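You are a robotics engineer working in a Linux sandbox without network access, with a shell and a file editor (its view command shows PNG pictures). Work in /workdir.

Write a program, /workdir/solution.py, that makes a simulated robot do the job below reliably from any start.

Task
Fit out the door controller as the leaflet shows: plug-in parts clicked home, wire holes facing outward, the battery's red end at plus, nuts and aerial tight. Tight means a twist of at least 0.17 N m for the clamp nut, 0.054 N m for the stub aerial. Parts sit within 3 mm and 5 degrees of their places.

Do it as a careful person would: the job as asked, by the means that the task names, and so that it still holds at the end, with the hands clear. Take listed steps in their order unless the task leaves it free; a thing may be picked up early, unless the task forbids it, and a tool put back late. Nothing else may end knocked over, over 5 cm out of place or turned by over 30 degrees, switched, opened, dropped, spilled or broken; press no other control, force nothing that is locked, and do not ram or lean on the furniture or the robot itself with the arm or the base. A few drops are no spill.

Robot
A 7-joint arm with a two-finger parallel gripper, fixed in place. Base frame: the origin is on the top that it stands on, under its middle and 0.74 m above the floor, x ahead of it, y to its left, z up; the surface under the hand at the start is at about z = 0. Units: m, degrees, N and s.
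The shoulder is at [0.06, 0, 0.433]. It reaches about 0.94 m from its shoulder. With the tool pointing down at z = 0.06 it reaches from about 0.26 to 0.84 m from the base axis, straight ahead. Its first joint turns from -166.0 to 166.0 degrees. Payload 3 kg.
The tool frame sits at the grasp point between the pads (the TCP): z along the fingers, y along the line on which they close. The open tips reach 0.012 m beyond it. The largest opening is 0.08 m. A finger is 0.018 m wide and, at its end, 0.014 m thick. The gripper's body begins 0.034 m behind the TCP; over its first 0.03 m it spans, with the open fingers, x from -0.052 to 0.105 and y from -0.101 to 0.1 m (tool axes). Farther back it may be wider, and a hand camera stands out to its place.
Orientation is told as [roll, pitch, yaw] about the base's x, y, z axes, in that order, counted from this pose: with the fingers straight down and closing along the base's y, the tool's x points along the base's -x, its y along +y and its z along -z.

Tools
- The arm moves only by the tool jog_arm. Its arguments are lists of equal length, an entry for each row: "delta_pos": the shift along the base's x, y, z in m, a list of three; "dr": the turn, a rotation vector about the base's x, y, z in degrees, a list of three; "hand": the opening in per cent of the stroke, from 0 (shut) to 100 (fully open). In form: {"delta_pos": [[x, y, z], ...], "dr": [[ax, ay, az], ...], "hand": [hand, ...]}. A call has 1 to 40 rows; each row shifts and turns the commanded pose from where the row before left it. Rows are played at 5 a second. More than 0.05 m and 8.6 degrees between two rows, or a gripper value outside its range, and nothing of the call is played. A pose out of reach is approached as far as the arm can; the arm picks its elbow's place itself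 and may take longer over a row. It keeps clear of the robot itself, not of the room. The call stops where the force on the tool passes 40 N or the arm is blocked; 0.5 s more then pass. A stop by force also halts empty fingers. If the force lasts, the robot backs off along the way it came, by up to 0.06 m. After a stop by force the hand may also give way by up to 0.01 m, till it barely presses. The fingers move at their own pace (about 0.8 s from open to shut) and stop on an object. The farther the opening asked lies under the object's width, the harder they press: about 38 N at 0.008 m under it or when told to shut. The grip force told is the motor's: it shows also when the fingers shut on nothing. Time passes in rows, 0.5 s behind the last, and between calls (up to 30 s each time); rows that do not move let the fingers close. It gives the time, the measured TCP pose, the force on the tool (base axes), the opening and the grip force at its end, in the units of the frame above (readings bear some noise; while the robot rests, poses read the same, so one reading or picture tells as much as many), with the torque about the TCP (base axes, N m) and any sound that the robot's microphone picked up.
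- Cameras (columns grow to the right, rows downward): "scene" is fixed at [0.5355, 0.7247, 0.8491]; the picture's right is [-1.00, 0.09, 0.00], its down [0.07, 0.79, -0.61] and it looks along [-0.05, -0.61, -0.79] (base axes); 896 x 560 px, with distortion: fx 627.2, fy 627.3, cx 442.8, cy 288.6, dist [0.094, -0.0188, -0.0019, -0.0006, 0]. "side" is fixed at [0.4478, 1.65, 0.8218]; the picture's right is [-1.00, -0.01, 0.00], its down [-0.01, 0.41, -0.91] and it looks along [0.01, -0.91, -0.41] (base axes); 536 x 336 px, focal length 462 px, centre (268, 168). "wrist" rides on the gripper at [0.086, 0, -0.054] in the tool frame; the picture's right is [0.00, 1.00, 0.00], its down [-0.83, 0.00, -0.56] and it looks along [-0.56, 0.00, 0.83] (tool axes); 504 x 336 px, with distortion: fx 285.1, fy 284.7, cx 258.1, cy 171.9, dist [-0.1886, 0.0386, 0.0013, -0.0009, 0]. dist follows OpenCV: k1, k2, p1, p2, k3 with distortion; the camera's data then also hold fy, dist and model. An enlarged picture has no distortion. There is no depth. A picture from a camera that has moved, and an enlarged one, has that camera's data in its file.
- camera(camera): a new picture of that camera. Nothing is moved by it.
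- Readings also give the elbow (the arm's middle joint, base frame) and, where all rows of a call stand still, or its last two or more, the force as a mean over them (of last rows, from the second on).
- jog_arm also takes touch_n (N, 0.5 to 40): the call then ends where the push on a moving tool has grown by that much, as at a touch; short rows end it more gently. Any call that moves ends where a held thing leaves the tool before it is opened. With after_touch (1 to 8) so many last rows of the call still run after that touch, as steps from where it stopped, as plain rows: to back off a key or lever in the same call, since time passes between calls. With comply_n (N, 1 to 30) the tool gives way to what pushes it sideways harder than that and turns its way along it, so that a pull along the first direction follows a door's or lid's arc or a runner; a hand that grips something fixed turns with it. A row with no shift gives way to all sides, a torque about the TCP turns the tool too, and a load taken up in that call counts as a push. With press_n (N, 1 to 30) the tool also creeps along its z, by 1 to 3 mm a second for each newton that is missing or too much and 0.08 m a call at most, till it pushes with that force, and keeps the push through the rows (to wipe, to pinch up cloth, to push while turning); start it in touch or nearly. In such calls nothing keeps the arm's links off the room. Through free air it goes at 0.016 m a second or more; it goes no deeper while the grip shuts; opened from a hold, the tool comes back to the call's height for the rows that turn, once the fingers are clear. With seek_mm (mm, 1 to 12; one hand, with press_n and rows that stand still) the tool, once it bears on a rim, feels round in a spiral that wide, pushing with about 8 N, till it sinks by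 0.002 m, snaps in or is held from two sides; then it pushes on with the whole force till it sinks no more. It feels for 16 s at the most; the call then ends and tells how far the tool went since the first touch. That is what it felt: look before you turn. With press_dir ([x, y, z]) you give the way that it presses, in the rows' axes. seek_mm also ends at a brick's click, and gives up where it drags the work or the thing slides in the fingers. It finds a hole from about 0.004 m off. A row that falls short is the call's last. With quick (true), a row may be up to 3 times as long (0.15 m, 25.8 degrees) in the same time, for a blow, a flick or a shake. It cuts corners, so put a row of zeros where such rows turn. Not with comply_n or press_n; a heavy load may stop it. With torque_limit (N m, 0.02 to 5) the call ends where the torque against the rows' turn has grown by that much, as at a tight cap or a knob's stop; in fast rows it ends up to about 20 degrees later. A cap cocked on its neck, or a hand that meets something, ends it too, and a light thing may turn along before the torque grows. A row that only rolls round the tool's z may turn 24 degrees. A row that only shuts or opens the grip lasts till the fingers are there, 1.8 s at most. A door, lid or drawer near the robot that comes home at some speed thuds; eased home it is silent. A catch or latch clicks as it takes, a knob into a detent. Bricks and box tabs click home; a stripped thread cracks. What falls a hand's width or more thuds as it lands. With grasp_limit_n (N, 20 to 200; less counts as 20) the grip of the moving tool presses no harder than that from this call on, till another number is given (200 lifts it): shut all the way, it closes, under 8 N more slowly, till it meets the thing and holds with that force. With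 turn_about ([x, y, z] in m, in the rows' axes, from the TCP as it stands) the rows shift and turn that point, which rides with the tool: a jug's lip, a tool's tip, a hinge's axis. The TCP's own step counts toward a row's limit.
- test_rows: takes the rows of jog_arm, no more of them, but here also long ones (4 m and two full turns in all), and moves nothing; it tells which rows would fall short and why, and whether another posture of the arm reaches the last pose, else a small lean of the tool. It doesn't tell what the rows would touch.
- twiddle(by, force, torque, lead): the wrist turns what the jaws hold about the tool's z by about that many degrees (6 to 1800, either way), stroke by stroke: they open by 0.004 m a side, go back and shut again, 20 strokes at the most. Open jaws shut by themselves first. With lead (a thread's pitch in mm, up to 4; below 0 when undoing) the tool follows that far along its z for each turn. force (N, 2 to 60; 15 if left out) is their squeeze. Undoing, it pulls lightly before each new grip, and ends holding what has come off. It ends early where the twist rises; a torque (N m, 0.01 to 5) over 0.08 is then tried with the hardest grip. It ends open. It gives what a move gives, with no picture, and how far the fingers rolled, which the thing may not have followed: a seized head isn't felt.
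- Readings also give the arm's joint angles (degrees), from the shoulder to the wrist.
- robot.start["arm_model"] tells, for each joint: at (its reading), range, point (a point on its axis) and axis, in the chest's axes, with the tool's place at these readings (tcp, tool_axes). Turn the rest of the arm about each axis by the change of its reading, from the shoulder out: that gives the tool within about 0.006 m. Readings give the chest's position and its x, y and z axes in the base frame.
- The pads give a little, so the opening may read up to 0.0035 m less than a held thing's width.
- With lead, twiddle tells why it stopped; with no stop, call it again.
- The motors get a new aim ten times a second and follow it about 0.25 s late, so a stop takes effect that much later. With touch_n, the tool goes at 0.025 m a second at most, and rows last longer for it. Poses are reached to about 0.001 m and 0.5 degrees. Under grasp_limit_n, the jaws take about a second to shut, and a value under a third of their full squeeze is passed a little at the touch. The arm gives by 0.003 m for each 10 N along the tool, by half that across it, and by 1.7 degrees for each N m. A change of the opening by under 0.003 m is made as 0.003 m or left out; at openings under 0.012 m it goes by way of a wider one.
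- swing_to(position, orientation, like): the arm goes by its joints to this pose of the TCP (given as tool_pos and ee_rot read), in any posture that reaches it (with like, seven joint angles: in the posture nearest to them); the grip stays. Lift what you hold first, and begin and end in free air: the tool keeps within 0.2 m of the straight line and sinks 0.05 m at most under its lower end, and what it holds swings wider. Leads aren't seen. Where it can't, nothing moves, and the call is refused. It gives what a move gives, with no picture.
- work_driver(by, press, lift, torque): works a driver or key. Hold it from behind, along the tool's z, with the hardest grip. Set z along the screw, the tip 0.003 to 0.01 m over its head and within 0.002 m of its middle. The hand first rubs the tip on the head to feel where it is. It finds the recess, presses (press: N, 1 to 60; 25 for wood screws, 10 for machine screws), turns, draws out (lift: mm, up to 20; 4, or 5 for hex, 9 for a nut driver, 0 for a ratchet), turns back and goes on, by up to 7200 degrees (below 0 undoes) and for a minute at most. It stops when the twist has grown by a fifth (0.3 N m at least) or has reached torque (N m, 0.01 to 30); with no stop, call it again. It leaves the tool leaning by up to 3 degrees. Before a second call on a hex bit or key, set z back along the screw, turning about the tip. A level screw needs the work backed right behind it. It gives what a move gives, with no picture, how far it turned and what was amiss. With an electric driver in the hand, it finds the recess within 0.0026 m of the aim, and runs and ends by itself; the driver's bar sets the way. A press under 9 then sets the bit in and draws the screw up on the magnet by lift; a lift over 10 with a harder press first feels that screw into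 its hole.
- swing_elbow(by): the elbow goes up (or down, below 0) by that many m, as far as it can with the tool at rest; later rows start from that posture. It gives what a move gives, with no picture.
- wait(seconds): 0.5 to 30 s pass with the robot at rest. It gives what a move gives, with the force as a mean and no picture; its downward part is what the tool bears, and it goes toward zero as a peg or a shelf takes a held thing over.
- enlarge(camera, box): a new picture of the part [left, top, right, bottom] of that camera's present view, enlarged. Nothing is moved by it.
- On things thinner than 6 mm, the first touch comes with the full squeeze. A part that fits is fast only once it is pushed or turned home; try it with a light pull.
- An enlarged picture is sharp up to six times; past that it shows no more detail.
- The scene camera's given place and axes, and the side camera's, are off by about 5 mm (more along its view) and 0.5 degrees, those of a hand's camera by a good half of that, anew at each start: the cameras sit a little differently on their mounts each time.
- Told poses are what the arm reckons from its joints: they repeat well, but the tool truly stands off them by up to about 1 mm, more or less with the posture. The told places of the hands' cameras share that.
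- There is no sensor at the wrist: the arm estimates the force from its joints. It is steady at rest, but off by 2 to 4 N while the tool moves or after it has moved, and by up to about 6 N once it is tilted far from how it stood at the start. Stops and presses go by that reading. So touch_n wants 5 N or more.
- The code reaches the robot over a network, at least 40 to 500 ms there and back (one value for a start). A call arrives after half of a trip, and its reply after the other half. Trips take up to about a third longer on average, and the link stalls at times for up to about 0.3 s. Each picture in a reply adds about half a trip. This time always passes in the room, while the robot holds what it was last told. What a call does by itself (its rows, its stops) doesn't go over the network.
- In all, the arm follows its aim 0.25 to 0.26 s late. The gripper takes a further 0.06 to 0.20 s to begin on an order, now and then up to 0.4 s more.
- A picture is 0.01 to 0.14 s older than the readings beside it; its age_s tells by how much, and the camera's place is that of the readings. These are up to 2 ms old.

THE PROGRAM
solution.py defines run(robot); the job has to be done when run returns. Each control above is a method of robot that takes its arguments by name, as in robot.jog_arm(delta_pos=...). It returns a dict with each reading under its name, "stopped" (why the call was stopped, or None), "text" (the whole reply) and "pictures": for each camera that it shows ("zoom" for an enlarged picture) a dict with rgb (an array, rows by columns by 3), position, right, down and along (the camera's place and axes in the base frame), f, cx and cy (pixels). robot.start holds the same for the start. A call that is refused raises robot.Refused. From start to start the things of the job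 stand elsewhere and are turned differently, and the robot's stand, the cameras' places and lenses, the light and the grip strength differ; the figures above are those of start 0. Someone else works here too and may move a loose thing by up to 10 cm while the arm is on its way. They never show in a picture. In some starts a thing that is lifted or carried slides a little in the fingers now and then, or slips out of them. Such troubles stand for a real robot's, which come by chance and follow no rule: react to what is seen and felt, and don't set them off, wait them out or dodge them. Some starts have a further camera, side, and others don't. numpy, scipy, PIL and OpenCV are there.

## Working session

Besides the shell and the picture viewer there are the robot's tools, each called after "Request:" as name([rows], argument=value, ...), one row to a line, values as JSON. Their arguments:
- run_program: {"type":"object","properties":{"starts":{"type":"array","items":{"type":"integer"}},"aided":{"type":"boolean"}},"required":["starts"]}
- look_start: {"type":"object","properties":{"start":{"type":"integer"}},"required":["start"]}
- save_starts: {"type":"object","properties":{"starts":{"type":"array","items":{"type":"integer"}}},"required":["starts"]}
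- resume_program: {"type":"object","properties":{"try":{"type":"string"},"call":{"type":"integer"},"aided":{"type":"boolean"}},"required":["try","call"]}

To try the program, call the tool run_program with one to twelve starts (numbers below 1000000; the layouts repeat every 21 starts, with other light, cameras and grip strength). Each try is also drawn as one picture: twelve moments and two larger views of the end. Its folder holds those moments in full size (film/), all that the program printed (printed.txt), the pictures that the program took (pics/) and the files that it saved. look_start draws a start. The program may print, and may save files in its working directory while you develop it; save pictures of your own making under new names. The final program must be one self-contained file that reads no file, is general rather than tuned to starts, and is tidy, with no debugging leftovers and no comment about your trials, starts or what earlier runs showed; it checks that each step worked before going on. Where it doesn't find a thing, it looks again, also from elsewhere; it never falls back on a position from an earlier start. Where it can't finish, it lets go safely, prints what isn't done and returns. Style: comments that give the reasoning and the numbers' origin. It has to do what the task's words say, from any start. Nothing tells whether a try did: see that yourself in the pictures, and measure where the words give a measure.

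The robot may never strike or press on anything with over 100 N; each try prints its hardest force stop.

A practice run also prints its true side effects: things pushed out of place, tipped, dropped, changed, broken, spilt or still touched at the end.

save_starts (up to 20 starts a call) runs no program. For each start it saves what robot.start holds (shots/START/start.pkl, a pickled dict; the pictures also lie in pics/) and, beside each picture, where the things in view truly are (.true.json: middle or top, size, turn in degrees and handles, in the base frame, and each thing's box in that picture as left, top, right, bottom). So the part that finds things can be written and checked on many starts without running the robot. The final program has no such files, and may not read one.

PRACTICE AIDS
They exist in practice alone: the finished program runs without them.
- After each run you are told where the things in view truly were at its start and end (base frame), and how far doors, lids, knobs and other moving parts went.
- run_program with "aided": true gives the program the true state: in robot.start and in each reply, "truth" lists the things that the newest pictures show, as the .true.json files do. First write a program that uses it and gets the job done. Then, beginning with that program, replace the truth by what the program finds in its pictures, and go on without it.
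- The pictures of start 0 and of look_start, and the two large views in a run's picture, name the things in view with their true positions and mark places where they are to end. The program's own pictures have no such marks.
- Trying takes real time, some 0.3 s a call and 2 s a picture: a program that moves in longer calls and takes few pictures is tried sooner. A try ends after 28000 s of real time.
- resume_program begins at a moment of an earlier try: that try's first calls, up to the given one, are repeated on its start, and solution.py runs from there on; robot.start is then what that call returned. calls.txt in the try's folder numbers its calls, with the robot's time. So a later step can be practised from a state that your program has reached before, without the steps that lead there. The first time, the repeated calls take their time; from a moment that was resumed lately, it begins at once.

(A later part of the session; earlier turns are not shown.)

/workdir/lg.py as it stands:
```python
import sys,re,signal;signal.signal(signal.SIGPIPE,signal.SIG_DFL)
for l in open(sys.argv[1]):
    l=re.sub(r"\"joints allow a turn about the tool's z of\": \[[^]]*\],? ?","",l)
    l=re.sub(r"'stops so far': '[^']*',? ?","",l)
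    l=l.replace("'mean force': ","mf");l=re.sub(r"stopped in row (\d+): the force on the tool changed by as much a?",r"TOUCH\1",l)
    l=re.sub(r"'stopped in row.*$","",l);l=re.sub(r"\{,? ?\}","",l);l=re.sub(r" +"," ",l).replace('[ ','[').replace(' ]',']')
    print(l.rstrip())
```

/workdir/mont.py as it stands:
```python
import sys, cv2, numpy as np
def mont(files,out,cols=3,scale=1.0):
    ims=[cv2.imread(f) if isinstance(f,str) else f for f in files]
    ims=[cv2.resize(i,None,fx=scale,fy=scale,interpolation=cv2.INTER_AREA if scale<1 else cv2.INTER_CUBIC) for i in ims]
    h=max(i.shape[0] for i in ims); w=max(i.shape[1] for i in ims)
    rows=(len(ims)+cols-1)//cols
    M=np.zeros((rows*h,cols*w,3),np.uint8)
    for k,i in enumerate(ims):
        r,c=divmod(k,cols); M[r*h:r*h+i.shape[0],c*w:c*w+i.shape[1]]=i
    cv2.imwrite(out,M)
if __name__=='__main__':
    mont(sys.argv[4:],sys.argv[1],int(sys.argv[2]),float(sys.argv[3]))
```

```bash
cd /workdir && cat st1.py; python3 st1.py 024 | cut -c1-250 | head -80
```

```text
import glob,re,sys
pat=sys.argv[1];want=sys.argv[2:]
for d in sorted(glob.glob(f'runs/{pat}_start*')):
    kind=None;line=''
    for l in open(d+'/out.txt'):
        w=l.split()
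        if 'calibrate' in l: print(d,l.strip()[-70:])
        if 'PLAN' in w and w[3]!='none': kind=' '.join(w[3:w.index('up')]);lean=re.search(r"\((-?\d+), ",l)
        if 'LINEUP' in l: line=f"   {w[0]} {kind} {lean.group(1) if lean else ''} "+l[l.index('['):].strip()
        if line and 'touch_n' in l: F=re.search(r'F \[([^\]]*)\]',l).group(1).split(',')[2]
        if line and 'PUSH' in l: line+=f" | {w[3]}N {w[5]}{'c' if w[7]=='True' and 'nut' not in kind and 'aerial' not in kind else ''} F{F}"
        if line and ('ENTERED' in l or 'TROUBLE' in l):
            if not want or any(x in kind for x in want): print(line,'=>',' '.join(w[2:])[:60])
            line=''
runs/024_start136 84.81 -49.77  -0.09] -89.94 [-0.89 -0.07  1.87  0.18 -0.2  -0.07] 15.7
   442 red fuse -40 [-0.   0.1 -0. ] | 14N 3.7 F -0.1 | 24N 0.0c F -0.6 => ENTERED at [0. 0. 0.] off [ 0.4 -0.6 0.1]
   499 purple fuse -40 [ 0.1  0.3 -0.1] | 14N 6.2 F 0.1 | 24N 0.3c F -0.1 => ENTERED at [0. 0. 0.] off [ 0.4 -0.6 0.4]
   582 grey plug 0 [0.6 0.4 0.1] | 14N 1.5 F 4.4 | 24N 0.2c F -0.4 => ENTERED at [0. 0. 0.] off [ 0.1 -0.5 0.2]
   637 blue plug -35 [-0.2  0.5 -0.2] | 14N 8.0 F -2.3 | 24N 2.2 F -0.2 | 34N -0.9c F -5.2 => ENTERED at [0. 0. 0.] off [ 1.9 -2.5 -1.5]
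   667 green plug -35 [ 0.5 -0.   0. ] | 14N 1.2 F -0.4 | 24N -0.2c F 0.0 => ENTERED at [0. 0. 0.] off [ 0.9 -0.6 -0.3]
   722 orange plug -10 [0.7 0.  0.2] | 14N -0.1c F -2.2 => ENTERED at [0. 0. 0.] off [ 0.1 -0.1 -0.1]
   798 relay -40 [0.6 0.1 0.2] | 14N 3.5 F -1.6 | 24N -0.1c F 0.4 => ENTERED at [0. 0. 0.] off [ 0.4 -0. -0.1]
   854 relay -45 [-1.1  0.  -0.6] | 14N 5.1 F -2.4 | 24N 0.2c F -0.3 => ENTERED at [0. 0. 0.] off [ 2.4 -0.5 0.2]
   881 radio module -5 [0.6 0.4 0. ] | 14N 5.3 F -1.5 | 24N 0.6c F 0.7 => ENTERED at [0. 0. 0.] off [-0.1 0.1 0.6]
   906 speech card 0 [ 0.2 -0.4 -0.4] | 14N -0.3c F -1.0 => ENTERED at [0. 0. 0.] off [ 0.2 -0.3 -0.3]
   929 battery 0 [ 0.1  0.2 -0.2] | 10N 1.0c F -5.8 => ENTERED at [0. 0. 0.] off [-0.2 0.3 1. ]
   1015 battery clamp 0 [ 0.2  0.1 -1.3] | 10N 1.3c F 0.9 => ENTERED at [0. 0. 0.] off [ 0.3 -0.2 1.3]
   1046 clamp nut 0 [ 0.   0.1 -0.3] | 6N 5.8 F 0.1 => ENTERED at [0. 0. 0.] off [ 0.3 -0.3 5.8]
   1086 clamp nut 0 [-0.6 -0.  -1.1] | 6N 6.3 F -0.9 => ENTERED at [0. 0. 0.] off [-0.1 -0.3 6.3]
   1172 stub aerial 0 [ 0.  -0.1 -0.1] | 6N 2.0 F 0.1 => ENTERED at [0. 0. 0.] off [-0. -0.2 2. ]
runs/024_start29 .89 -234.91   -0.23] 179.98 [-2.55 -1.19 -2.24  0.12  0.05  0.09] 15.7
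   200 red fuse -40 [-0.1 -0.1  0. ] | 14N 3.3 F 2.1 | 24N -0.1c F 22.2 => ENTERED at [0. 0. 0.] off [0.4 0.4 0.1]
   227 purple fuse 0 [-0.3 -0.1 -0. ] | 14N 5.6 F 4.2 | 24N 0.1c F 25.0 => ENTERED at [0. 0. 0.] off [ 0.6 -0.3 0.1]
   251 grey plug 0 [-0.1 -0.4  0.1] | 14N 1.6 F 1.6 | 24N 0.1c F 3.2 => ENTERED at [0. 0. 0.] off [ 0.9 -0.1 0.1]
   337 blue plug 0 [-0.4 -0.3 -0. ] | 14N 0.1c F 0.3 => ENTERED at [0. 0. 0.] off [ 0.5 -0. 0.1]
   391 green plug 60 [-0.9 -0.2 -0.4] | 14N 2.3 F 5.3 | 24N 1.0c F 3.0 | 34N -0.3c F 2.7 => ENTERED at [0. 0. 0.] off [ 0.9 0.4 -0.2]
   449 orange plug 0 [-0.3 -0.1  0.2] | 14N 0.4c F 0.2 => ENTERED at [0. 0. 0.] off [ 1.1 -0. 0.4]
   503 relay -40 [-0.7  0.   0.3] | 14N 4.1 F 0.1 | 24N -0.7c F 20.7 => ENTERED at [0. 0. 0.] off [ 0.3 -0.8 -0.5]
   562 relay -50 [-0.8  0.   0.2] | 14N 3.9 F -0.2 | 24N -1.3c F 20.1 => ENTERED at [0. 0. 0.] off [ 0.4 -2.8 -1.1]
   592 radio module 0 [-0.5 -0.  -0.4] | 14N 4.6 F 4.5 | 24N 0.7c F 2.3 => ENTERED at [0. 0. 0.] off [ 0.9 -0.2 0.7]
   619 speech card 0 [-0.6  0.  -0.5] | 14N -0.2c F 2.5 => ENTERED at [0. 0. 0.] off [ 0.3 -0. -0.2]
   653 battery 0 [-0.3 -0.2  0.2] | 10N 0.1c F -5.3 => ENTERED at [0. 0. 0.] off [-0.5 -0.1 0.2]
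   682 battery clamp 0 [-1.1 -0.5 -1.5] | 10N 1.3c F 3.6 => ENTERED at [0. 0. 0.] off [0.4 0.4 1.3]
   709 clamp nut 0 [-0.8 -0.1 -0.2] | 6N 6.4 F 0.3 => ENTERED at [0. 0. 0.] off [ 0.7 -0.7 6.4]
   800 clamp nut 0 [-0.8 -0.2 -1.6] | 6N 6.7 F -0.6 => ENTERED at [0. 0. 0.] off [ 0.5 -0.3 6.7]
   884 stub aerial 0 [-0.6  0.   0.2] | 6N 1.8 F 0.8 => ENTERED at [0. 0. 0.] off [ 0. -0.5 1.8]
runs/024_start37 85.16  48.99  -0.63] -90.07 [-0.82  0.5  -3.06 -0.05  0.1   0.7 ] 15.4
   251 red fuse -40 [-0.9 -0.  -0.1] | 14N 4.4 F 3.5 | 24N 0.8c F 4.5 | 34N 0.5c F 5.3 => ENTERED at [0. 0. 0.] off [1. 0.5 0.8]
   302 purple fuse -40 [-0.5  0.  -0. ] | 14N 2.8 F -3.2 | 24N 0.8c F 6.1 | 34N 0.0c F 4.5 => ENTERED at [0. 0. 0.] off [1.9 0.3 0.2]
   403 grey plug 0 [-0.5  0.2  0.1] | 14N 0.9c F -2.4 | 24N 0.8c F 1.0 => ENTERED at [0. 0. 0.] off [ 0. -0.1 0.8]
   433 blue plug -30 [0.  0.2 0.1] | 14N 0.7c F -1.2 => ENTERED at [0. 0. 0.] off [0.2 0.2 0.7]
   459 green plug -35 [-0.2 -0.1  0.4] | 14N 1.2 F 4.0 | 24N -0.0c F 5.4 => ENTERED at [0. 0. 0.] off [ 0. 0.4 -0. ]
   510 orange plug 15 [ 0.9 -0.5 -0.4] | 14N 6.7 F 0.5 | 24N 0.8c F 1.9 => ENTERED at [0. 0. 0.] off [-0.9 0.1 0.8]
   539 relay -40 [-0.4 -0.5 -0.2] | 14N 5.1 F 3.5 | 24N 0.6c F 3.1 => ENTERED at [0. 0. 0.] off [0.1 0.6 0.6]
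   567 relay 60 [ 0.5 -0.1 -0. ] | 14N 5.4 F 2.9 | 24N 0.4c F 3.9 => ENTERED at [0. 0. 0.] off [ 1.3 -0. 0.6]
   593 radio module 5 [-0.2 -0.1  0.2] | 14N 3.0 F -1.3 | 24N 0.9c F 0.1 | 34N 0.8c F 3.4 => ENTERED at [0. 0. 0.] off [-0. -0.2 0.8]
   617 speech card 0 [ 0.3 -0.9 -0.3] | 14N 0.5c F 2.7 => ENTERED at [0. 0. 0.] off [-0.2 0.5 0.5]
   641 battery 0 [ 0.  -0.3  0.2] | 10N 0.9c F -4.0 => ENTERED at [0. 0. 0.] off [0. 0.3 1. ]
   670 battery clamp 0 [ 0.3  0.2 -1.2] | 10N 1.9c F -0.8 => ENTERED at [0. 0. 0.] off [-0.1 0. 1.9]
   704 clamp nut 0 [-0.3 -0.5 -1. ] | 6N 7.2 F 2.1 => ENTERED at [0. 0. 0.] off [-0.2 0. 7.2]
   746 clamp nut 0 [-0.1 -0.9 -0.6] | 6N 6.9 F 2.7 => ENTERED at [0. 0. 0.] off [-0.1 0.8 6.9]
   828 stub aerial 0 [ 0.1 -0.6  0.4] | 6N 6.9 F 0.4 | 6N 7.3 F -1.3 | 6N 6.4 F -1.2 | 6N 8.1 F -1.1 | 6N 2.4 F -0.6 => ENTERED at [-0.3 1.3 0. ] off [-0.4 1.1 2.4]
runs/024_start38 9  -285.05   -0.08] -179.97 [-2.09  0.16 -6.01  0.03 -0.01  0.15] 17.4
   208 red fuse -45 [-0.2 -0.1 -0.2] | 14N 0.2c F -0.1 => ENTERED at [0. 0. 0.] off [0.1 0.4 0.3]
   256 purple fuse -45 [-0.3  0.3 -0. ] | 14N 0.4c F -0.3 => ENTERED at [0. 0. 0.] off [0. 0. 0.5]
   497 blue plug -35 [-0.4 -0.8  0.1] | 14N 9.3 F 1.0 | 24N 7.3 F 3.0 | 14N 7.9 F 3.5 | 24N 7.7 F 2.6 | 14N 7.7 F 2.2 | 24N 7.5 F 3.0 | 14N 7.1 F 3.9 | 24N 6.8 F 2.8 | 14N 7.9 F 2.3 | 24N 7.8 F 1.5 | 14N 8.4 F 4.0 | 24N 8.1 F 3.6 | 14N 7.5 F 0.9 | 24
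   566 blue plug 0 [-0.1 -0.5  0.5] | 14N 6.9 F 0.6 | 24N 6.6 F 1.7 | 34N -0.0c F 2.0 => ENTERED at [0. 0. 0.] off [-0.4 -0.9 -0. ]
   595 green plug 60 [-0.2 -0.9 -0.4] | 14N 2.6 F 3.5 | 24N 1.4c F 2.7 | 34N 0.3c F 2.4 => ENTERED at [0. 0. 0.] off [ 0.1 -0.2 0.4]
   649 orange plug -35 [ 0.1 -1.   0.1] | 14N 6.6 F 0.2 | 24N 6.3 F 1.2 | 14N 6.2 F 1.6 | 24N 0.4c F -1.0 => ENTERED at [-1.5 -0. 0. ] off [-1.3 0.3 0.1]
   677 relay -45 [-0.3 -0.7  0.5] | 14N 4.0 F 1.3 | 24N 0.0c F 1.6 => ENTERED at [0. 0. 0.] off [-0.5 -0.3 0.1]
   721 relay 60 [-0.  -0.1  0.2] | 14N 5.7 F 0.8 | 24N -0.1c F 0.7 => ENTERED at [0. 0. 0.] off [-0.6 -0.7 0. ]
   746 radio module 0 [ 0.1 -0.7  0.6] | 14N 5.0 F 1.6 | 24N 0.7c F 1.5 => ENTERED at [0. 0. 0.] off [-0.8 -0.8 0.7]
   769 speech card 0 [ 0.3 -0.5 -0.1] | 14N -0.2c F 2.0 => ENTERED at [0. 0. 0.] off [ 0.1 -0.6 -0.2]
   817 battery 0 [ 0.4 -0.6 -0.1] | 10N 1.0c F -3.7 => ENTERED at [0. 0. 0.] off [-0.5 -0.6 1. ]
   846 battery clamp 0 [-0.3 -0.6 -1.2] | 10N 1.2c F 4.0 => ENTERED at [0. 0. 0.] off [ 0.3 -0. 1.2]
   877 clamp nut 0 [ 0.2 -0.2 -0.1] | 6N 5.5 F 1.3 => ENTERED at [0. 0. 0.] off [-0.6 -0.5 5.5]
   911 clamp nut 0 [ 0.  -1.2 -1.4] | 6N 7.5 F 1.1 | 6N 7.5 F 1.2 | 6N 11.4 F 1.5 | 6N 10.9 F 0.7 | 6N 10.1 F 0.6 | 6N 7.5 F -3.8 | 6N 11.6 F 1.4 => TROUBLE in enter the part does not go in
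   981 clamp nut 0 [-1.   0.5 -0.9] | 6N 6.6 F -0.2 => ENTERED at [0. 0. 0.] off [-0.3 -0.1 6.6]
   1064 stub aerial 0 [-0.7 -0.2  0.5] | 6N 1.9 F -1.2 => ENTERED at [0. 0. 0.] off [-0.3 -0.2 1.9]
runs/024_start39 .4  -249.72   -0.9 ] -90.08 [-0.02 -4.09 -5.47 -0.22 -0.02  0.02] 16.2
   266 red fuse -40 [ 1.  -0.2  0.2] | 14N 3.9 F -0.4 | 24N -0.1c F 21.4 => ENTERED at [0. 0. 0.] off [-0.3 0.3 0.2]
   292 purple fuse -40 [0.9 0.  0.2] | 14N 0.1c F -0.3 => ENTERED at [0. 0. 0.] off [-0.1 0.1 0.2]
   400 grey plug 0 [ 0.6  0.  -0.8] | 14N 2.2 F 1.3 | 24N 0.8c F 3.5 => ENTERED at [0. 0. 0.] off [ 0. -0.4 0.8]
   487 blue plug 5 [ 0.5 -0.   0.1] | 14N 7.0 F 1.0 | 24N 6.7 F 0.6 | 14N 6.0 F 0.5 | 24N 0.4c F 1.5 => ENTERED at [0. 1.5 0. ] off [-0.2 1.3 0.4]
   547 green plug -35 [ 0.  -0.5  0.4] | 14N 5.4 F 3.5 | 24N 5.1 F 2.2 | 14N 6.1 F 2.8 | 24N 4.7 F 1.2 | 34N -3.3 F 31.8 | 45N -4.9 F 37.8 => TROUBLE in enter the part has given way between the pads
   599 green plug 0 [ 0.  -0.7  0. ] | 14N 1.7 F 2.1 | 24N 0.3c F 0.5 => ENTERED at [0. 0. 0.] off [0.1 0.9 0.3]
   683 orange plug 0 [ 0.3 -0.6  0.4] | 14N 0.9 F 2.1 | 24N -0.3c F 2.0 => ENTERED at [0. 0. 0.] off [ 0.3 0.6 -0.3]
   712 relay -45 [ 1.2 -0.8  0.7] | 14N 2.8 F 2.8 | 24N -0.7c F 3.3 => ENTERED at [0. 0. 0.] off [-0.8 0.6 -0.6]
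   739 relay -45 [-0.5 -0.7  0.2] | 14N 4.1 F 0.4 | 24N -1.0c F 1.7 => ENTERED at [0. 0. 0.] off [ 3.9 0.4 -0.9]
   767 radio module 0 [ 0.2 -0.5 -0.3] | 14N 4.8 F 1.2 | 24N 1.0c F 3.1 | 34N 0.9c F 2.6 => ENTERED at [0. 0. 0.] off [-0.1 1.2 0.9]
   792 speech card 0 [-0.3 -1.1 -0.6] | 14N -0.3c F 0.7 => ENTERED at [0. 0. 0.] off [ 0.1 1.1 -0.3]
   843 battery 0 [ 0.4 -0.3 -0.6] | 10N 1.0c F -3.1 => ENTERED at [0. 0. 0.] off [-0. 0.5 1.1]
   872 battery clamp 0 [ 0.6 -1.  -1.2] | 10N 0.4c F 3.0 => ENTERED at [0. 0. 0.] off [ 0.5 -0.3 0.4]
   905 clamp nut 0 [-0.1 -0.8 -0.6] | 6N 5.7 F 0.4 => ENTERED at [0. 0. 0.] off [0.1 0.7 5.7]
```

```bash
cd /workdir && ls runs/024_start38 | grep -i "grey" | tr '\n' ' '; grep grey runs/024_start38/truth.txt | awk '{$1="";print}' | uniq -c | tail -8; python3 lg.py runs/024_start38/out.txt | grep -v " fit d" | awk '/FITTED stub/{f=1} f{print}' | cut -c1-200; python3 - <<'E'
from mont import mont
import glob
mont(sorted(glob.glob('runs/024_start38/d073*.jpg'))+sorted(glob.glob('runs/024_start38/d071*.jpg')),'v/m1.png',1)
E
```

```text
d011_study_grey_plug.jpg d011_study_grey_plug.pkl d019_study_grey_plug.jpg d019_study_grey_plug.pkl d024_study_grey_plug.jpg d024_study_grey_plug.pkl d027_study_grey_plug.jpg d027_study_grey_plug.pkl d031_study_grey_plug.jpg d031_study_grey_plug.pkl d032_study_grey_plug.jpg d032_study_grey_plug.pkl d066_study_grey_plug.jpg d066_study_grey_plug.pkl d073_study_grey_plug.jpg d073_study_grey_plug.pkl d074_study_grey_plug.jpg d074_study_grey_plug.pkl d075_study_grey_plug.jpg d075_study_grey_plug.pkl d076_study_grey_plug.jpg d076_study_grey_plug.pkl d077_study_grey_plug.jpg d077_study_grey_plug.pkl d078_study_grey_plug.jpg d078_study_grey_plug.pkl d079_study_grey_plug.jpg d079_study_grey_plug.pkl d080_study_grey_plug.jpg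 d080_study_grey_plug.pkl d081_study_grey_plug.jpg d081_study_grey_plug.pkl d082_study_grey_plug.jpg d082_study_grey_plug.pkl d083_study_grey_plug.jpg d083_study_grey_plug.pkl d084_study_grey_plug.jpg d084_study_grey_plug.pkl d085_study_grey_plug.jpg d085_study_grey_plug.pkl d086_study_grey_plug.jpg d086_study_grey_plug.pkl d087_study_grey_plug.jpg d087_study_grey_plug.pkl d088_study_grey_plug.jpg d088_study_grey_plug.pkl d089_study_grey_plug.jpg d089_study_grey_plug.pkl d201_study_grey_plug.jpg d201_study_grey_plug.pkl d287_study_grey_plug.jpg d287_study_grey_plug.pkl d288_study_grey_plug.jpg d288_study_grey_plug.pkl d289_study_grey_plug.jpg d289_study_grey_plug.pkl d290_study_grey_plug.jpg d290_study_grey_plug.pkl d291_study_grey_plug.jpg d291_study_grey_plug.pkl d292_study_grey_plug.jpg d292_study_grey_plug.pkl d293_study_grey_plug.jpg d293_study_grey_plug.pkl d294_study_grey_plug.jpg d294_study_grey_plug.pkl d295_study_grey_plug.jpg d295_study_grey_plug.pkl d296_study_grey_plug.jpg d296_study_grey_plug.pkl d297_study_grey_plug.jpg d297_study_grey_plug.pkl d298_study_grey_plug.jpg d298_study_grey_plug.pkl d299_study_grey_plug.jpg d299_study_grey_plug.pkl d300_study_grey_plug.jpg d300_study_grey_plug.pkl d301_study_grey_plug.jpg d301_study_grey_plug.pkl d302_study_grey_plug.jpg d302_study_grey_plug.pkl d303_study_grey_plug.jpg d303_study_grey_plug.pkl       2  grey terminal plug [0.654, -0.186, 0.016] -114.0 90 [0.008, 0.024]
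      1  grey terminal plug [0.655, -0.185, 0.016] -114.0 90 [0.008, 0.024]
      1  grey terminal plug [0.457, -0.104, 0.064] 0.0 0 [0.052, 0.076]
      5  grey terminal plug [0.457, -0.105, 0.012] 0.0 0 [0.0, 0.024]
    102  grey terminal plug [0.386, -0.244, 0.03] -177.0 104 [0.02, 0.041]
    105  grey terminal plug [0.386, -0.244, 0.03] 180.0 104 [0.02, 0.041]
1079 2137 FITTED stub aerial cpu 382 real 6334
1083 2142 interpret d287 grey plug 2 score 39 lead 999 [0.38 -0.02] [389.1 -230.8 30.5] up [-0.06 -0.36 0.93] 0.7
1085 2145 interpret d288 grey plug 3 score -98 lead 999 [0.31 -0.13] [388.4 -230.3 29.6] up [-0.02 -0.41 0.91] 0.7
1095 2156 interpret d289 grey plug 2 score -603 lead 16 [0.08 -0.95] [689.5 -503.8 20.5] up [-0.96 0.29 -0.04] 2.5
1101 2168 interpret d290 grey plug 2 score -260 lead 13 [0.01 -0.3] [88.3 -369.1 15.6] up [-0.5 -0.25 -0.83] 1.8
1107 2181 interpret d291 grey plug 2 score -441 lead 26 [0.05 -0.91] [680.8 -521.9 14.6] up [0.87 0.29 -0.4] 2.1
1149 2214 survey 8 4
1153 2224 interpret d292 grey plug 2 score -351 lead 3 [0.11 -0.47] [-174.8 -685.2 9.9] up [-0.51 0.52 -0.68] 2.4
1158 2232 interpret d293 grey plug 2 score -247 lead 27 [0.02 -0.34] [111. -386.2 17.1] up [0.61 -0.44 -0.66] 2.4
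1163 2242 interpret d294 grey plug 2 score -470 lead 3 [0.1 -0.94] [911. -484.4 15.7] up [-0.86 0.3 -0.4] 2.3
1167 2248 interpret d295 grey plug 2 score -354 lead 20 [0.11 -0.91] [938.1 -525.3 17.8] up [-0.95 -0.06 -0.29] 2.3
1171 2255 interpret d296 grey plug 2 score -497 lead 22 [0.08 -0.9] [927.4 -506.6 10.5] up [0.43 -0.08 0.9] 2.4
1177 2266 interpret d297 grey plug 2 score -493 lead 8 [0.09 -0.98] [36.3 -604.8 19.1] up [0.99 -0.13 -0.04] 2.2
1226 2306 survey 9 4
1230 2317 interpret d298 grey plug 2 score -240 lead 8 [0.03 -0.32] [104.8 -386.7 27.2] up [-0.86 -0.49 -0.12] 2.2
1235 2325 interpret d299 grey plug 2 score -146 lead 71 [0.28 -0.69] [328.5 -498. 12.7] up [0.01 -0.29 0.96] 2.7
1240 2336 interpret d300 grey plug 2 score -479 lead 3 [0.1 -0.98] [41.1 -614.7 23.2] up [-0.84 -0.06 -0.53] 2.2
1247 2347 interpret d301 grey plug 2 score -245 lead 39 [0.17 -0.43] [979.8 -478.6 25.6] up [0.76 0.1 -0.64] 2.3
1252 2357 interpret d302 grey plug 2 score -544 lead 12 [0.09 -0.85] [964.6 -476.3 24.7] up [0.57 0.01 0.82] 2.3
1259 2369 interpret d303 grey plug 2 score -445 lead 36 [0.09 -0.98] [35.5 -611.2 19.7] up [0.94 0.32 0.15] 2.4
1259 2369 find_again grey plug False
1259 2369 UNCOVER False
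1259 2369 FAILED grey plug cpu 445 real 6822
1260 2376 jog {'touch_n': 15} [0. 0. 73.3] z 200.6 F [0.9, -1.6, 0.2] o 80.0
```

View /workdir/v/m1.png

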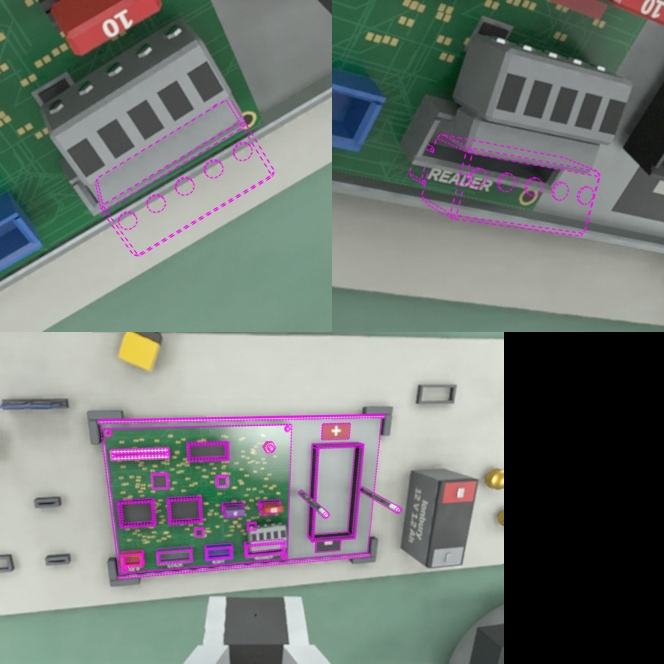

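```bash
cd /workdir && cat src/h_parts.py src/b_models.py
```

```text
# ---------------------------------------------------------------- telling how a part lies

TURNS = 8  # directions that an edge in a picture is sorted into


def shades(rgb):
    """Brightness, redness and greenness as logarithms, so that shade changes the first alone."""
    r, g, b = np.moveaxis(np.log(np.asarray(rgb, np.float32) + 0.04), -1, 0)
    return np.stack([(r + g + b) / 3, (r - b) / 2, (2 * g - r - b) / 3], -1)


def misfit(shade, paint):
    """Half the squared number of standard deviations by which pixels differ from a paint."""
    mean = shades(COLOURS[paint])
    d = shade - mean
    spread = 0.03 + 0.22 * np.hypot(mean[1], mean[2]) + 0.02 * np.maximum(-shade[..., 0], 0)
    light = np.maximum(d[..., 0] - 0.2, 0) + np.maximum(-0.65 - d[..., 0], 0)
    return 0.5 * ((d[..., 1] ** 2 + d[..., 2] ** 2) / spread ** 2 + (light / 0.15) ** 2) + np.log(spread / 0.03)


def backdrop(view, white, things, margin):
    """A picture's shades, and how badly each pixel fits the mat and the known things that lie within `margin` pixels of it."""
    shade = shades(cv2.GaussianBlur(view.rgb.astype(np.float32), (0, 0), 1.0) / white)
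    masks = {}
    for shape, T in things:
        centres = apply(T, shape.centres)
        reach = shape.radii * view.f / np.maximum((centres - view.eye) @ view.T[:3, 2] - shape.radii, 1e-3)
        for k in np.flatnonzero((np.abs(view.project(centres) - view.size / 2) < view.size / 2 + 2 * reach[:, None]).all(1)):
            piece = shape.pieces[k]
            mask = masks.setdefault(piece.paint, np.zeros(shade.shape[:2], np.uint8))
            cv2.fillConvexPoly(mask, outline(view, apply(T, piece.corners)), 1, shift=4)
    # Whatever fits nothing that is known, such as cloth or print, counts as three standard deviations off.
    ground = np.minimum(misfit(shade, 'mat'), 5)
    for paint, mask in masks.items():
        near = cv2.dilate(mask, np.ones((2 * int(margin) + 1,) * 2, np.uint8)) > 0
        ground[near] = np.minimum(ground[near], misfit(shade[near], paint))
    return shade, ground


def likeness(shade, ground, paint):
    """From -1 to 1, how much better a paint explains each pixel than what is known to be there."""
    return np.clip((ground - misfit(shade, paint)) / 3, -1, 1).astype(np.float32)


class Sheet:
    """One picture as layers that tell how well an edge of some direction, or some paint, fits each pixel."""

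    def __init__(self, view, white, things, shape, point):
        self.view, self.shape, self.scale = view, shape, view.scale(point) * MM
        shade, ground = backdrop(view, white, things, 1.5 * self.scale)
        self.paints = np.unique(shape.skin[2])
        self.colours = [likeness(shade, ground, PAINTS[k]) for k in self.paints]
        place, normal, weight = view.edges
        direction = np.arctan2(normal[:, 1], normal[:, 0]) / np.pi * TURNS
        self.distances = []
        for k in range(TURNS):
            u, v = place[(np.abs((direction - k + TURNS / 2) % TURNS - TURNS / 2) < 0.85) & (weight > 0.3)].round().astype(int).T
            empty = np.ones(view.rgb.shape[:2], np.uint8)
            empty[v, u] = 0
            self.distances.append(cv2.distanceTransform(empty, cv2.DIST_L2, 3) / self.scale)

    def blur(self, sigma):
        """Makes the layers forgive about sigma mm."""
        edges = [np.exp(-0.5 * (d / max(sigma, 1 / self.scale)) ** 2) - 0.3 for d in self.distances]
        colours = [cv2.GaussianBlur(c, (0, 0), max(0.5 * sigma * self.scale, 0.5)) for c in self.colours]
        self.layers = np.array(edges + colours, np.float32).ravel()

    def probes(self, T, blockers=()):
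        """Points on the shape in sight, the layer that each has to match, and its weight (mm of edge, or mm2 / 3 of face)."""
        shape, view = self.shape, self.view
        i = shape.visible(T, view, blockers)
        span = (view.project(apply(T, shape.points[i] + shape.strokes[i] / 2))
                - view.project(apply(T, shape.points[i] - shape.strokes[i] / 2)))
        direction = np.round(np.arctan2(span[:, 0], -span[:, 1]) / np.pi * TURNS).astype(int) % TURNS
        # Edges that lie side by side, as those of a bevel do, share one line in the picture.
        length = np.linalg.norm(span, axis=1) / self.scale
        key = np.c_[view.project(apply(T, shape.points[i])) / self.scale, 9 * direction]
        a, b = cKDTree(key).query_pairs(3.0, output_type='ndarray').T
        kin = np.exp(-0.5 * ((key[a] - key[b]) ** 2).sum(1) / 1.2 ** 2)
        crowd = length + np.bincount(np.r_[a, b], np.r_[kin * length[b], kin * length[a]], len(i))
        length = length / np.maximum(crowd / 3, 1)
        points, normals, paints, area = shape.skin
        facing = (normals * unit(apply(inv(T), view.eye) - points)).sum(1)
        j = shape.unhidden(points, np.flatnonzero(facing > 0.05), T, view, blockers)
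        return (np.vstack([shape.points[i], points[j]]), np.r_[direction, TURNS + np.searchsorted(self.paints, paints[j])],
                np.r_[length, facing[j] * area / MM ** 2 / 3].astype(np.float32))

    def score(self, probes, T, shifts=np.zeros((1, 3))):
        """The match at each of the poses T, each of them moved by each of the shifts."""
        points, layer, weight = probes
        middle = apply(T[0], self.shape.middle)
        width, height = self.view.size
        moves = (self.view.project(middle + shifts) - self.view.project(middle)).round().astype(int) @ [1, width]
        cells = (self.view.project(place(T, points)) + 0.5).astype(int) @ [1, width] + layer * width * height
        return self.layers.take(cells[:, None] + moves[:, None], mode='clip') @ weight

    def shares(self, probes, T):
        """The share of the shape's edges in sight that the picture shows, and the mean likeness of its faces."""
        points, layer, weight = probes
        sums = [self.score((points, layer, weight * part / max((weight * part).sum(), 1e-6)), T[None])[0, 0] for part in (layer < TURNS, layer >= TURNS)]
        return np.add(sums, [0.3, 0])


def upright(up):
    """A rotation that brings the direction `up` to the top."""
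    return turn(unit(np.cross(up, Z)) if abs(up[2]) < 1 - 1e-12 else X, np.degrees(np.arccos(np.clip(up[2], -1, 1))))


def turned_apart(kind, A, B):
    """The angle between two attitudes of a part, not counting turns that leave it as it was."""
    cosines = [(np.trace(A[:3, :3].T @ B[:3, :3] @ S[:3, :3]) - 1) / 2 for S in kind.same]
    return np.degrees(np.arccos(np.clip(max(cosines), -1, 1)))


@functools.cache
def attitudes(kind):
    """The different ways in which a part can lie on level ground, 15 degrees apart."""
    found = []
    for up, yaw in itertools.product(kind.rests, range(0, 360, 15)):
        R = turn(Z, yaw) @ upright(up)
        if all(turned_apart(kind, R, other) > 5 for other in found):
            found.append(R)
    return found


def grounded(shape, T, z):
    """The poses T raised or lowered until the shape's lowest corner is at the height z."""
    return shifted(T, Z * (z - (shape.corners @ T[..., 2, :3, None])[..., 0].min(-1) - T[..., 2, 3])[..., None])


def righted(kind, T):
    """The pose turned about the part's middle until the side that is most nearly up is quite so."""
    up = T[:3, :3].T @ Z
    if kind.same is ALL_ROUND and abs(up[2]) < 0.7:
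        side = unit(up * [1, 1, 0])
    else:
        side = np.sign(up) * (np.abs(up) == np.abs(up).max())
    R = upright(T[:3, :3] @ side) @ T[:3, :3]
    return pose(apply(T, kind.shape.middle) - R @ kind.shape.middle, R)


def best_distinct(kind, scored, count, angle):
    """The best few of (score, pose) that are different from each other."""
    kept = []
    for score, T in sorted(scored, key=lambda s: -s[0]):
        middle = apply(T, kind.shape.middle)
        if len(kept) < count and all(turned_apart(kind, T, U) > angle or np.linalg.norm(apply(U, kind.shape.middle) - middle) > angle * 0.3 * MM
                                     for _, U in kept):
            kept.append((score, T))
    return kept


def interpret(kind, views, white, things, seeds, shifts):
    """Tries the poses `seeds`, each moved by each of the shifts, on the views.

    Gives the best pose, its score, its lead over the best other pose, and its shares of edges and paint found.
    """
    shape, rng = kind.shape, np.random.default_rng(0)
    sheets = [Sheet(view, white, things, shape, apply(seeds[0], shape.middle)) for view in views]
    scored = []
    for sheet in sheets:
        sheet.blur(2.0)
    for T in seeds:
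        scores = sum(sheet.score([p[::2] for p in sheet.probes(T)], T[None], shifts)[0] for sheet in sheets)
        scored.append((scores.max(), shifted(T, shifts[scores.argmax()])))
    # The best of them are shaken about, which also finds a part that leans on something.
    for sigma, count, angle in ((1.5, 10, 20), (1.0, 7, 12), (0.7, 5, 8)):
        for sheet in sheets:
            sheet.blur(sigma)
        seeds, scored = best_distinct(kind, scored, count, angle), []
        for _, T in seeds:
            probes = [sheet.probes(T) for sheet in sheets]
            for size in (5, 3, 2):
                turns = Rotation.from_rotvec(rng.normal(size=(60, 3)) * np.radians(size * sigma)).as_matrix()
                tries = np.tile(T, (61, 1, 1))
                tries[1:, :3, :3] = turns @ T[:3, :3]
                tries[1:, :3, 3] = apply(T, shape.middle) - tries[1:, :3, :3] @ shape.middle + rng.normal(size=(60, 3)) * size * sigma * 0.15 * MM
                scores = sum(sheet.score(p, tries)[:, 0] for sheet, p in zip(sheets, probes))
                T = tries[scores.argmax()]
            scored.append((scores.max(), T))
    for sheet in sheets:
        sheet.blur(0.4)
    seeds, scored = best_distinct(kind, scored, 4, 8), []
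    for _, T in seeds:
        T = refine(shape, T, views, (1, 0.8, 0.6, 0.5, 0.4, 0.3, 0.3, 0.25, 0.25), blockers=things)[0]
        scored.append((sum(sheet.score(sheet.probes(T, things), T[None])[0, 0] for sheet in sheets), T))
    (score, T), *others = best_distinct(kind, scored, 2, 25)
    # Most parts lie flat on the table or the board, which is believed if it explains the views nearly as well.
    flat = righted(kind, T)
    foot = apply(flat, shape.corners)[:, 2].min()
    ground = BOARD_TOP * MM * (foot > BOARD_TOP * MM / 2)
    if apart(flat, T)[1] < 9 and abs(foot - ground) < 0.003:
        flat = grounded(shape, flat, ground)
        tight = np.diag(np.r_[3 * MM, 3 * MM, 0.01 * MM, np.radians([0.02, 0.02, 5])] ** -2.0)
        flat = refine(shape, flat, views, (0.8, 0.6, 0.4, 0.3, 0.25), (flat, tight), things)[0]
        if sum(sheet.score(sheet.probes(flat, things), flat[None])[0, 0] for sheet in sheets) > score - 22 * len(views):
            T = flat
    lead = score - others[0][0] if others else np.inf
    # A pose inside something else, as one that is fitted to the leaflet's print, shows too little to be believed.
    in_sight, in_all = (sum(len(shape.visible(T, view, blockers)) for view in views) for blockers in (things, ()))
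    shares = np.mean([sheet.shares(sheet.probes(T, things), T) for sheet in sheets], 0)
    return T, score, lead, shares * [min(2 * in_sight / max(in_all, 1), 1), 1]


def lying_near(kind, point, levels, reach=0.015):
    """Seeds and shifts for a part that lies within `reach` of a point, on one of the levels."""
    shape = kind.shape
    seeds = [pose(np.r_[(point - R @ shape.middle)[:2], -(shape.corners @ R[2]).min()], R) for R in attitudes(kind)]
    span = np.linspace(-1, 1, 11) * reach * max(1, shape.radius / 0.03)
    return seeds, np.array(list(itertools.product(span, span, levels)))


def whiteness(views, board):
    """The kit board's colour as the camera shows it."""
    spots = apply(board, np.array([(x, y, BOARD_TOP) for x in range(-380, 390, 10) for y in range(-105, 150, 10) if abs(x) > 160 or y > 100]) * MM)
    colours = []
    for view in views:
        u, v = view.project(spots[view.shows(spots)]).round().astype(int).T
        colours.append(view.rgb[v, u][uncovered(view)[v, u] > 0])
    return np.median(np.vstack(colours), 0).astype(np.float32)


# ---------------------------------------------------------------- what the things look like
#
# All sizes are in mm, measured from enlarged pictures. A part's origin is the middle of its underside, z up.
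# The board's frame has its origin on the table under the middle of the chassis, x along the board towards the
# battery tray and y towards the leaflet; "outward" for the wire holes is -y, and the tray's plus label is at +y.

BOARD_TOP, PLATE_TOP, PCB_TOP, BATTERY_TOP = 8.0, 12.0, 19.6, 52.0
HALF_TURN, FLIP = pose(R=turn(Z, 180)), pose(np.array([0, 0, 10]) * MM, turn(X, 180))


class Kind:
    """One sort of part: its shape, how it can be held and how it is fixed.

    grips lists the axes that the jaws may close along, each with the block that they take (size x, size y, from z,
    to z); on a round part that is a narrow strip, since a pad touches it along a line.
    same lists the turns that leave the part as it was; rests lists the directions that can point up when it lies still.
    """

    def __init__(self, name, pieces, paint, fixing, grips, same, rests):
        self.name, self.shape, self.paint, self.fixing = name, Shape(pieces), paint, fixing
        self.grips, self.same, self.rests = grips, same, rests
        self.pale = np.ptp(COLOURS[paint]) < 0.1


def both_ways(*block):
    return [(X, block), (Y, block)]


def plug(paint, ways):
    pieces = [box(0, 0, 7.5 * ways, 16, 8.4, 24.4, paint, 1), box(0, 0, 7.5 * ways, 9, 0, 8.4, paint, 1)]
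    for x in 7.5 * (np.arange(ways) - (ways - 1) / 2):
        pieces += [box(x, -8, 5.7, 0.4, 11.3, 19.5, 'black'), lathe(x, 2.1, [(2.1, 24.4), (2.1, 25.05)], 'tin', 12)]
    return Kind(f'{paint} plug', pieces, paint, 'click', both_ways(7.5 * ways, 16, 8.4, 24.4), [pose()], (Z, Y, -Y, X, -X, -Z))


def fuse(paint):
    pieces = [box(0, 0, 19, 6.1, 8, 21, paint, 1)] + [box(x, 0, 4.6, 1.4, 0, 8, 'tin', 0.3) for x in (-4.65, 4.65)]
    return Kind(f'{paint} fuse', pieces, paint, 'click', both_ways(19, 6.1, 8, 21), TWO_WAYS, (Z, Y, X, -Z))


TWO_WAYS = [pose(), HALF_TURN]
ALL_ROUND = [pose(R=turn(Z, a)) for a in range(0, 360, 15)]
RED_FUSE, PURPLE_FUSE = fuse('red'), fuse('purple')
GREY_PLUG, BLUE_PLUG, GREEN_PLUG, ORANGE_PLUG = plug('grey', 5), plug('blue', 3), plug('green', 4), plug('orange', 2)
RELAY = Kind('relay', [box(0, 0, 28, 21, 0, 8, 'black', 1), box(0, 0, 28, 21, 8, 32, 'yellow', 1)],
             'yellow', 'click', both_ways(28, 21, 8, 32), TWO_WAYS, (Z, Y, X, -Z))
RADIO = Kind('radio module',
             [box(0, 0, 34, 12, 0, 8, 'black', 1), box(0, 0, 40, 26, 8, 9.6, 'red', 0.3), box(0, 0, 38, 25, 9.6, 18.7, 'tin', 1)],
             'tin', 'click', both_ways(40, 26, 8, 18.7), TWO_WAYS, (Z, -Z, Y, X))
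CARD = Kind('speech card',
            [box(0, 0, 44, 1.6, 0, 31.6, 'navy', 0.55)] + [box(x, 0, 16.2, 5.2, 12.4, 26.8, 'black', 0.7) for x in (-10.4, 10.4)],
            'navy', 'click', [(Y, (37, 5.2, 12.4, 26.8)), (X, (44, 1.6, 15, 30))], TWO_WAYS, (Z, Y))
BATTERY = Kind('battery',
               [box(0, 0, 43, 97, 0, 46, 'dark', 1), box(0, 0, 43, 97, 46, BATTERY_TOP, 'black', 1),
                box(0, 36, 34, 20, 52, 52.2, 'red'), box(0, -36, 34, 20, 52, 52.2, 'grey')]
               + [box(0, y, 6, 10, 52, 55, 'tin', 0.5) for y in (-36, 36)],
               # Counted from 6 mm up, the steps between grasps keep the pads' edges out of the groove under the lid.
               'black', 'lay', [(X, (43, 97, 6, BATTERY_TOP)), (Z, (43, 97, 0, BATTERY_TOP))], [pose()], (Z, X, -X, Y, -Y, -Z))
CLAMP = Kind('battery clamp',
             [box(0, 0, 90, 20, 0, 10, 'white')] + [lathe(x, 0, [(3.75, -0.05), (3.75, 10.05)], 'black', 16) for x in (-35, 35)],
             'white', 'lay', [(Y, (90, 20, 0, 10))], TWO_WAYS + [FLIP, FLIP @ HALF_TURN], (Z, Y))
NUT = Kind('clamp nut', [lathe(0, 0, [(11.6, 5), (11.6, 15.5)], 'brass', 24), lathe(0, 0, [(7, 0), (7, 5)], 'brass', 24),
                         lathe(0, 0, [(3.2, -0.05), (3.2, 0)], 'black', 16)],
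           'brass', 'screw', [(X, (23.2, 6, 5, 15.5))], ALL_ROUND, (Z, Y, -Z))
AERIAL = Kind('stub aerial',
              [lathe(0, 0, [(7, 0), (7, 10)], 'brass', 24), lathe(0, 0, [(7, 10), (7, 30), (4.6, 37)], 'black', 24),
               lathe(0, 0, [(4.6, 37), (4.6, 61.4), (3, 65)], 'black', 24)],
              'black', 'screw', [(X, (9.2, 6, 37, 62))], ALL_ROUND, (Z, Y))

# The leaflet's steps in their order: the part, where its origin ends up, and how far above that it first meets its seat.
STEPS = [(RED_FUSE, (18, -8, PCB_TOP), 7.7), (PURPLE_FUSE, (-20, -8, PCB_TOP), 7.7),
         (GREY_PLUG, (13.25, -56, PCB_TOP), 7.8), (BLUE_PLUG, (-35.75, -56, PCB_TOP), 7.8),
         (GREEN_PLUG, (-81, -56, PCB_TOP), 7.8), (ORANGE_PLUG, (-122.5, -56, PCB_TOP), 7.8),
         (RELAY, (-114, -8, PCB_TOP), 6.6), (RELAY, (-68, -8, PCB_TOP), 6.6),
         (RADIO, (-43, 50, PCB_TOP), 7.8), (CARD, (-105, 50, PCB_TOP), 7.7),
         (BATTERY, (90, 0, PLATE_TOP), 14.0), (CLAMP, (90, 0, PLATE_TOP + BATTERY_TOP), 20.0),
         (NUT, (55, 0, 74.0), 10.0), (NUT, (125, 0, 74.0), 10.0), (AERIAL, (17, 52, 25.7), 7.3)]


def chassis_pieces():
    pieces = [box(0, 0, 280, 160, BOARD_TOP, PLATE_TOP, 'steel'), box(-48, 0, 176, 146, 18, PCB_TOP, 'pcb')]
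    pieces += [box(0, y, 280, 2, PLATE_TOP, 18, 'steel') for y in (-79, 79)]
    # The print on the circuit board: chips with their white outlines, fixing holes, and the fuses' colour marks.
    for x, y, side in ((-90, 22, 13), (-30, 19, 9), (-55, -34, 7), (0, -32, 7)):
        pieces += [box(x, y, side + 2.3, side + 2.3, PCB_TOP, 19.65, 'white'), box(x, y, side, side, PCB_TOP, 19.7, 'black')]
    for x, y in itertools.product((-132, 36), (-69, 69)):
        pieces += [lathe(x, y, [(r, PCB_TOP), (r, z)], paint, 16) for r, z, paint in ((2.8, 19.65, 'brass'), (1.75, 19.7, 'black'))]
    pieces += [box(x, -17, 16.2, 4.2, PCB_TOP, 19.65, paint) for x, paint in ((-20, 'purple'), (18, 'red'))]
    pieces += [box(90, y, 30, 16, PLATE_TOP, 12.3, paint) for y, paint in ((64, 'red'), (-64, 'black'))]
    # Each socket is 0.3 mm wider on every side than what goes into it.
    for x, y, size_x, size_y, wall, top, paint in (
            (-122.5, -56, 15.6, 9.6, 2.2, 27.4, 'orange'), (-81, -56, 30.6, 9.6, 2.2, 27.4, 'green'),
            (-35.75, -56, 23.1, 9.6, 2.2, 27.4, 'blue'), (13.25, -56, 38.1, 9.6, 2.2, 27.4, 'grey'),
            (-114, -8, 28.6, 21.6, 2.2, 26.2, 'black'), (-68, -8, 28.6, 21.6, 2.2, 26.2, 'black'),
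            (-20, -8, 15.1, 2.3, 3.1, 27.3, 'black'), (18, -8, 15.1, 2.3, 3.1, 27.3, 'black'),
            (-105, 50, 44.6, 2.2, 3.2, 27.3, 'white'), (-43, 50, 34.6, 12.6, 2.2, 27.4, 'black')):
        pieces += pocket(x, y, size_x, size_y, wall, PCB_TOP, top, 1.0, paint)
    pieces += pocket(90, 0, 44.4, 98.4, 3, PLATE_TOP, 26, 2.0, 'black')
    pieces += [lathe(x, 0, [(3, PLATE_TOP), (3, 82.5), (1.7, 84)], 'steel') for x in (55, 125)]
    return pieces + [lathe(17, 52, [(5.6, PCB_TOP), (5.6, 25.7)], 'brass', 6), lathe(17, 52, [(2.9, 25.7), (2.9, 31.5), (1.7, 33)], 'brass')]


# The nests on the kit board: what belongs in each, its place, its inner size and the height of its rim.
NESTS = [(RELAY, -345, 95, 29.2, 22.2, 13.3), (RELAY, -270, 95, 29.2, 22.2, 13.3), (BLUE_PLUG, -345, 5, 23.7, 10.2, 13.3),
         (ORANGE_PLUG, -260, 5, 16.2, 10.2, 13.3), (GREEN_PLUG, -345, -55, 31.2, 10.2, 13.3),
         (GREY_PLUG, -260, -55, 38.7, 10.2, 13.3), (RADIO, 200, 100, 35.2, 13.2, 13.3), (PURPLE_FUSE, -195, 5, 15.0, 2.2, 15.3),
         (RED_FUSE, -195, -55, 15.0, 2.2, 15.3), (CARD, -190, 95, 44.6, 2.2, 15.3)]


def board_pieces():
    """The kit board with its label, its empty nests and the stops at the chassis' corners."""
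    pieces = [box(0, 20, 800, 270, 0, BOARD_TOP, 'board'), box(-347, -103.5, 96, 14, BOARD_TOP, 8.05, 'dark')]
    for _, x, y, size_x, size_y, top in NESTS:
        pieces += pocket(x, y, size_x, size_y, 3.2, BOARD_TOP, top, 0.3, 'dark')
    for sx, sy in itertools.product((-1, 1), repeat=2):
        pieces += [box(sx * 145, sy * 74, 8, 30, BOARD_TOP, 18, 'dark', 1), box(sx * 134, sy * 85, 30, 8, BOARD_TOP, 18, 'dark', 1)]
    return pieces


CHASSIS = Shape(chassis_pieces(), 3 * MM)
BOARD = Shape(board_pieces(), 3 * MM)
# A sheet that leans back on its foot; the origin is the middle of its lower edge.
LEAFLET = Shape([Piece(np.array([(x, y, z) for x in (-210, 210) for y, z in ((0, 0), (150, 265), (193, 0))], float), 'board')], 6 * MM)
# The slab that carries the arm, and the post on it (base frame).
PEDESTAL = Shape([box(-26, 43, 347, 348, 70, 102, 'black'), lathe(-145, 160, [(45, 102), (45, 1200)], 'black', 8)], 20 * MM)

# The hand in the tool's frame. Camera axes are columns: right, down, along.
CAMERA = pose((0.086, 0, -0.054), np.array([[0, 1, 0], [-0.8264, 0, -0.5631], [-0.5631, 0, 0.8264]]).T)
HAND = Shape([Piece(np.array([(sx * x, sy * 102, z) for x, z in ((17, -34), (22, -64), (32, -100), (32, -126))
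                              for sx in (-1, 1) for sy in (-1, 1)], float), 'white'),
              box(-41, 0, 22, 32, -80, -44, 'black'),
              Piece(11.8 * CORNERS @ CAMERA[:3, :3].T + [91.3, 0, -64.3], 'black'),
              Piece(np.vstack([5 * CORNERS + [85, 0, -68], 5 * CORNERS + [25, 0, -100]]), 'black')], 20 * MM)
# The finger on the +y side, its pad at y = 0.
FINGER = Shape([Piece(np.array([(s * x, y, z) for s in (-1, 1) for x, y, z in (
    (9, 0, 12), (9, 14, 12), (9, 0, -7), (10.5, 27, -26), (10.5, 27, -36), (10.5, 8, -36))], float), 'black')], 20 * MM)
# The arm's last link, a plain cylinder behind the hand.
FLANGE = lathe(0, 0, [(50, -270), (50, -105)], 'white', 16)
HAND_SKIN = np.vstack([piece.rim(spacing * MM) for piece, spacing in zip(HAND.pieces + [FLANGE], (14, 9, 9, 9, 22))])
HAND_OUTLINE = np.vstack([HAND.pieces[0].rim(0.09), HAND.pieces[1].corners[::2], HAND.pieces[2].corners])
FINGER_SKIN = FINGER.pieces[0].rim(4 * MM)


def fingers(opening, points):
    """Points of one finger, set on both fingers at this opening."""
    points = points + Y * opening / 2
    return np.vstack([points, points * [1, -1, 1]])
```

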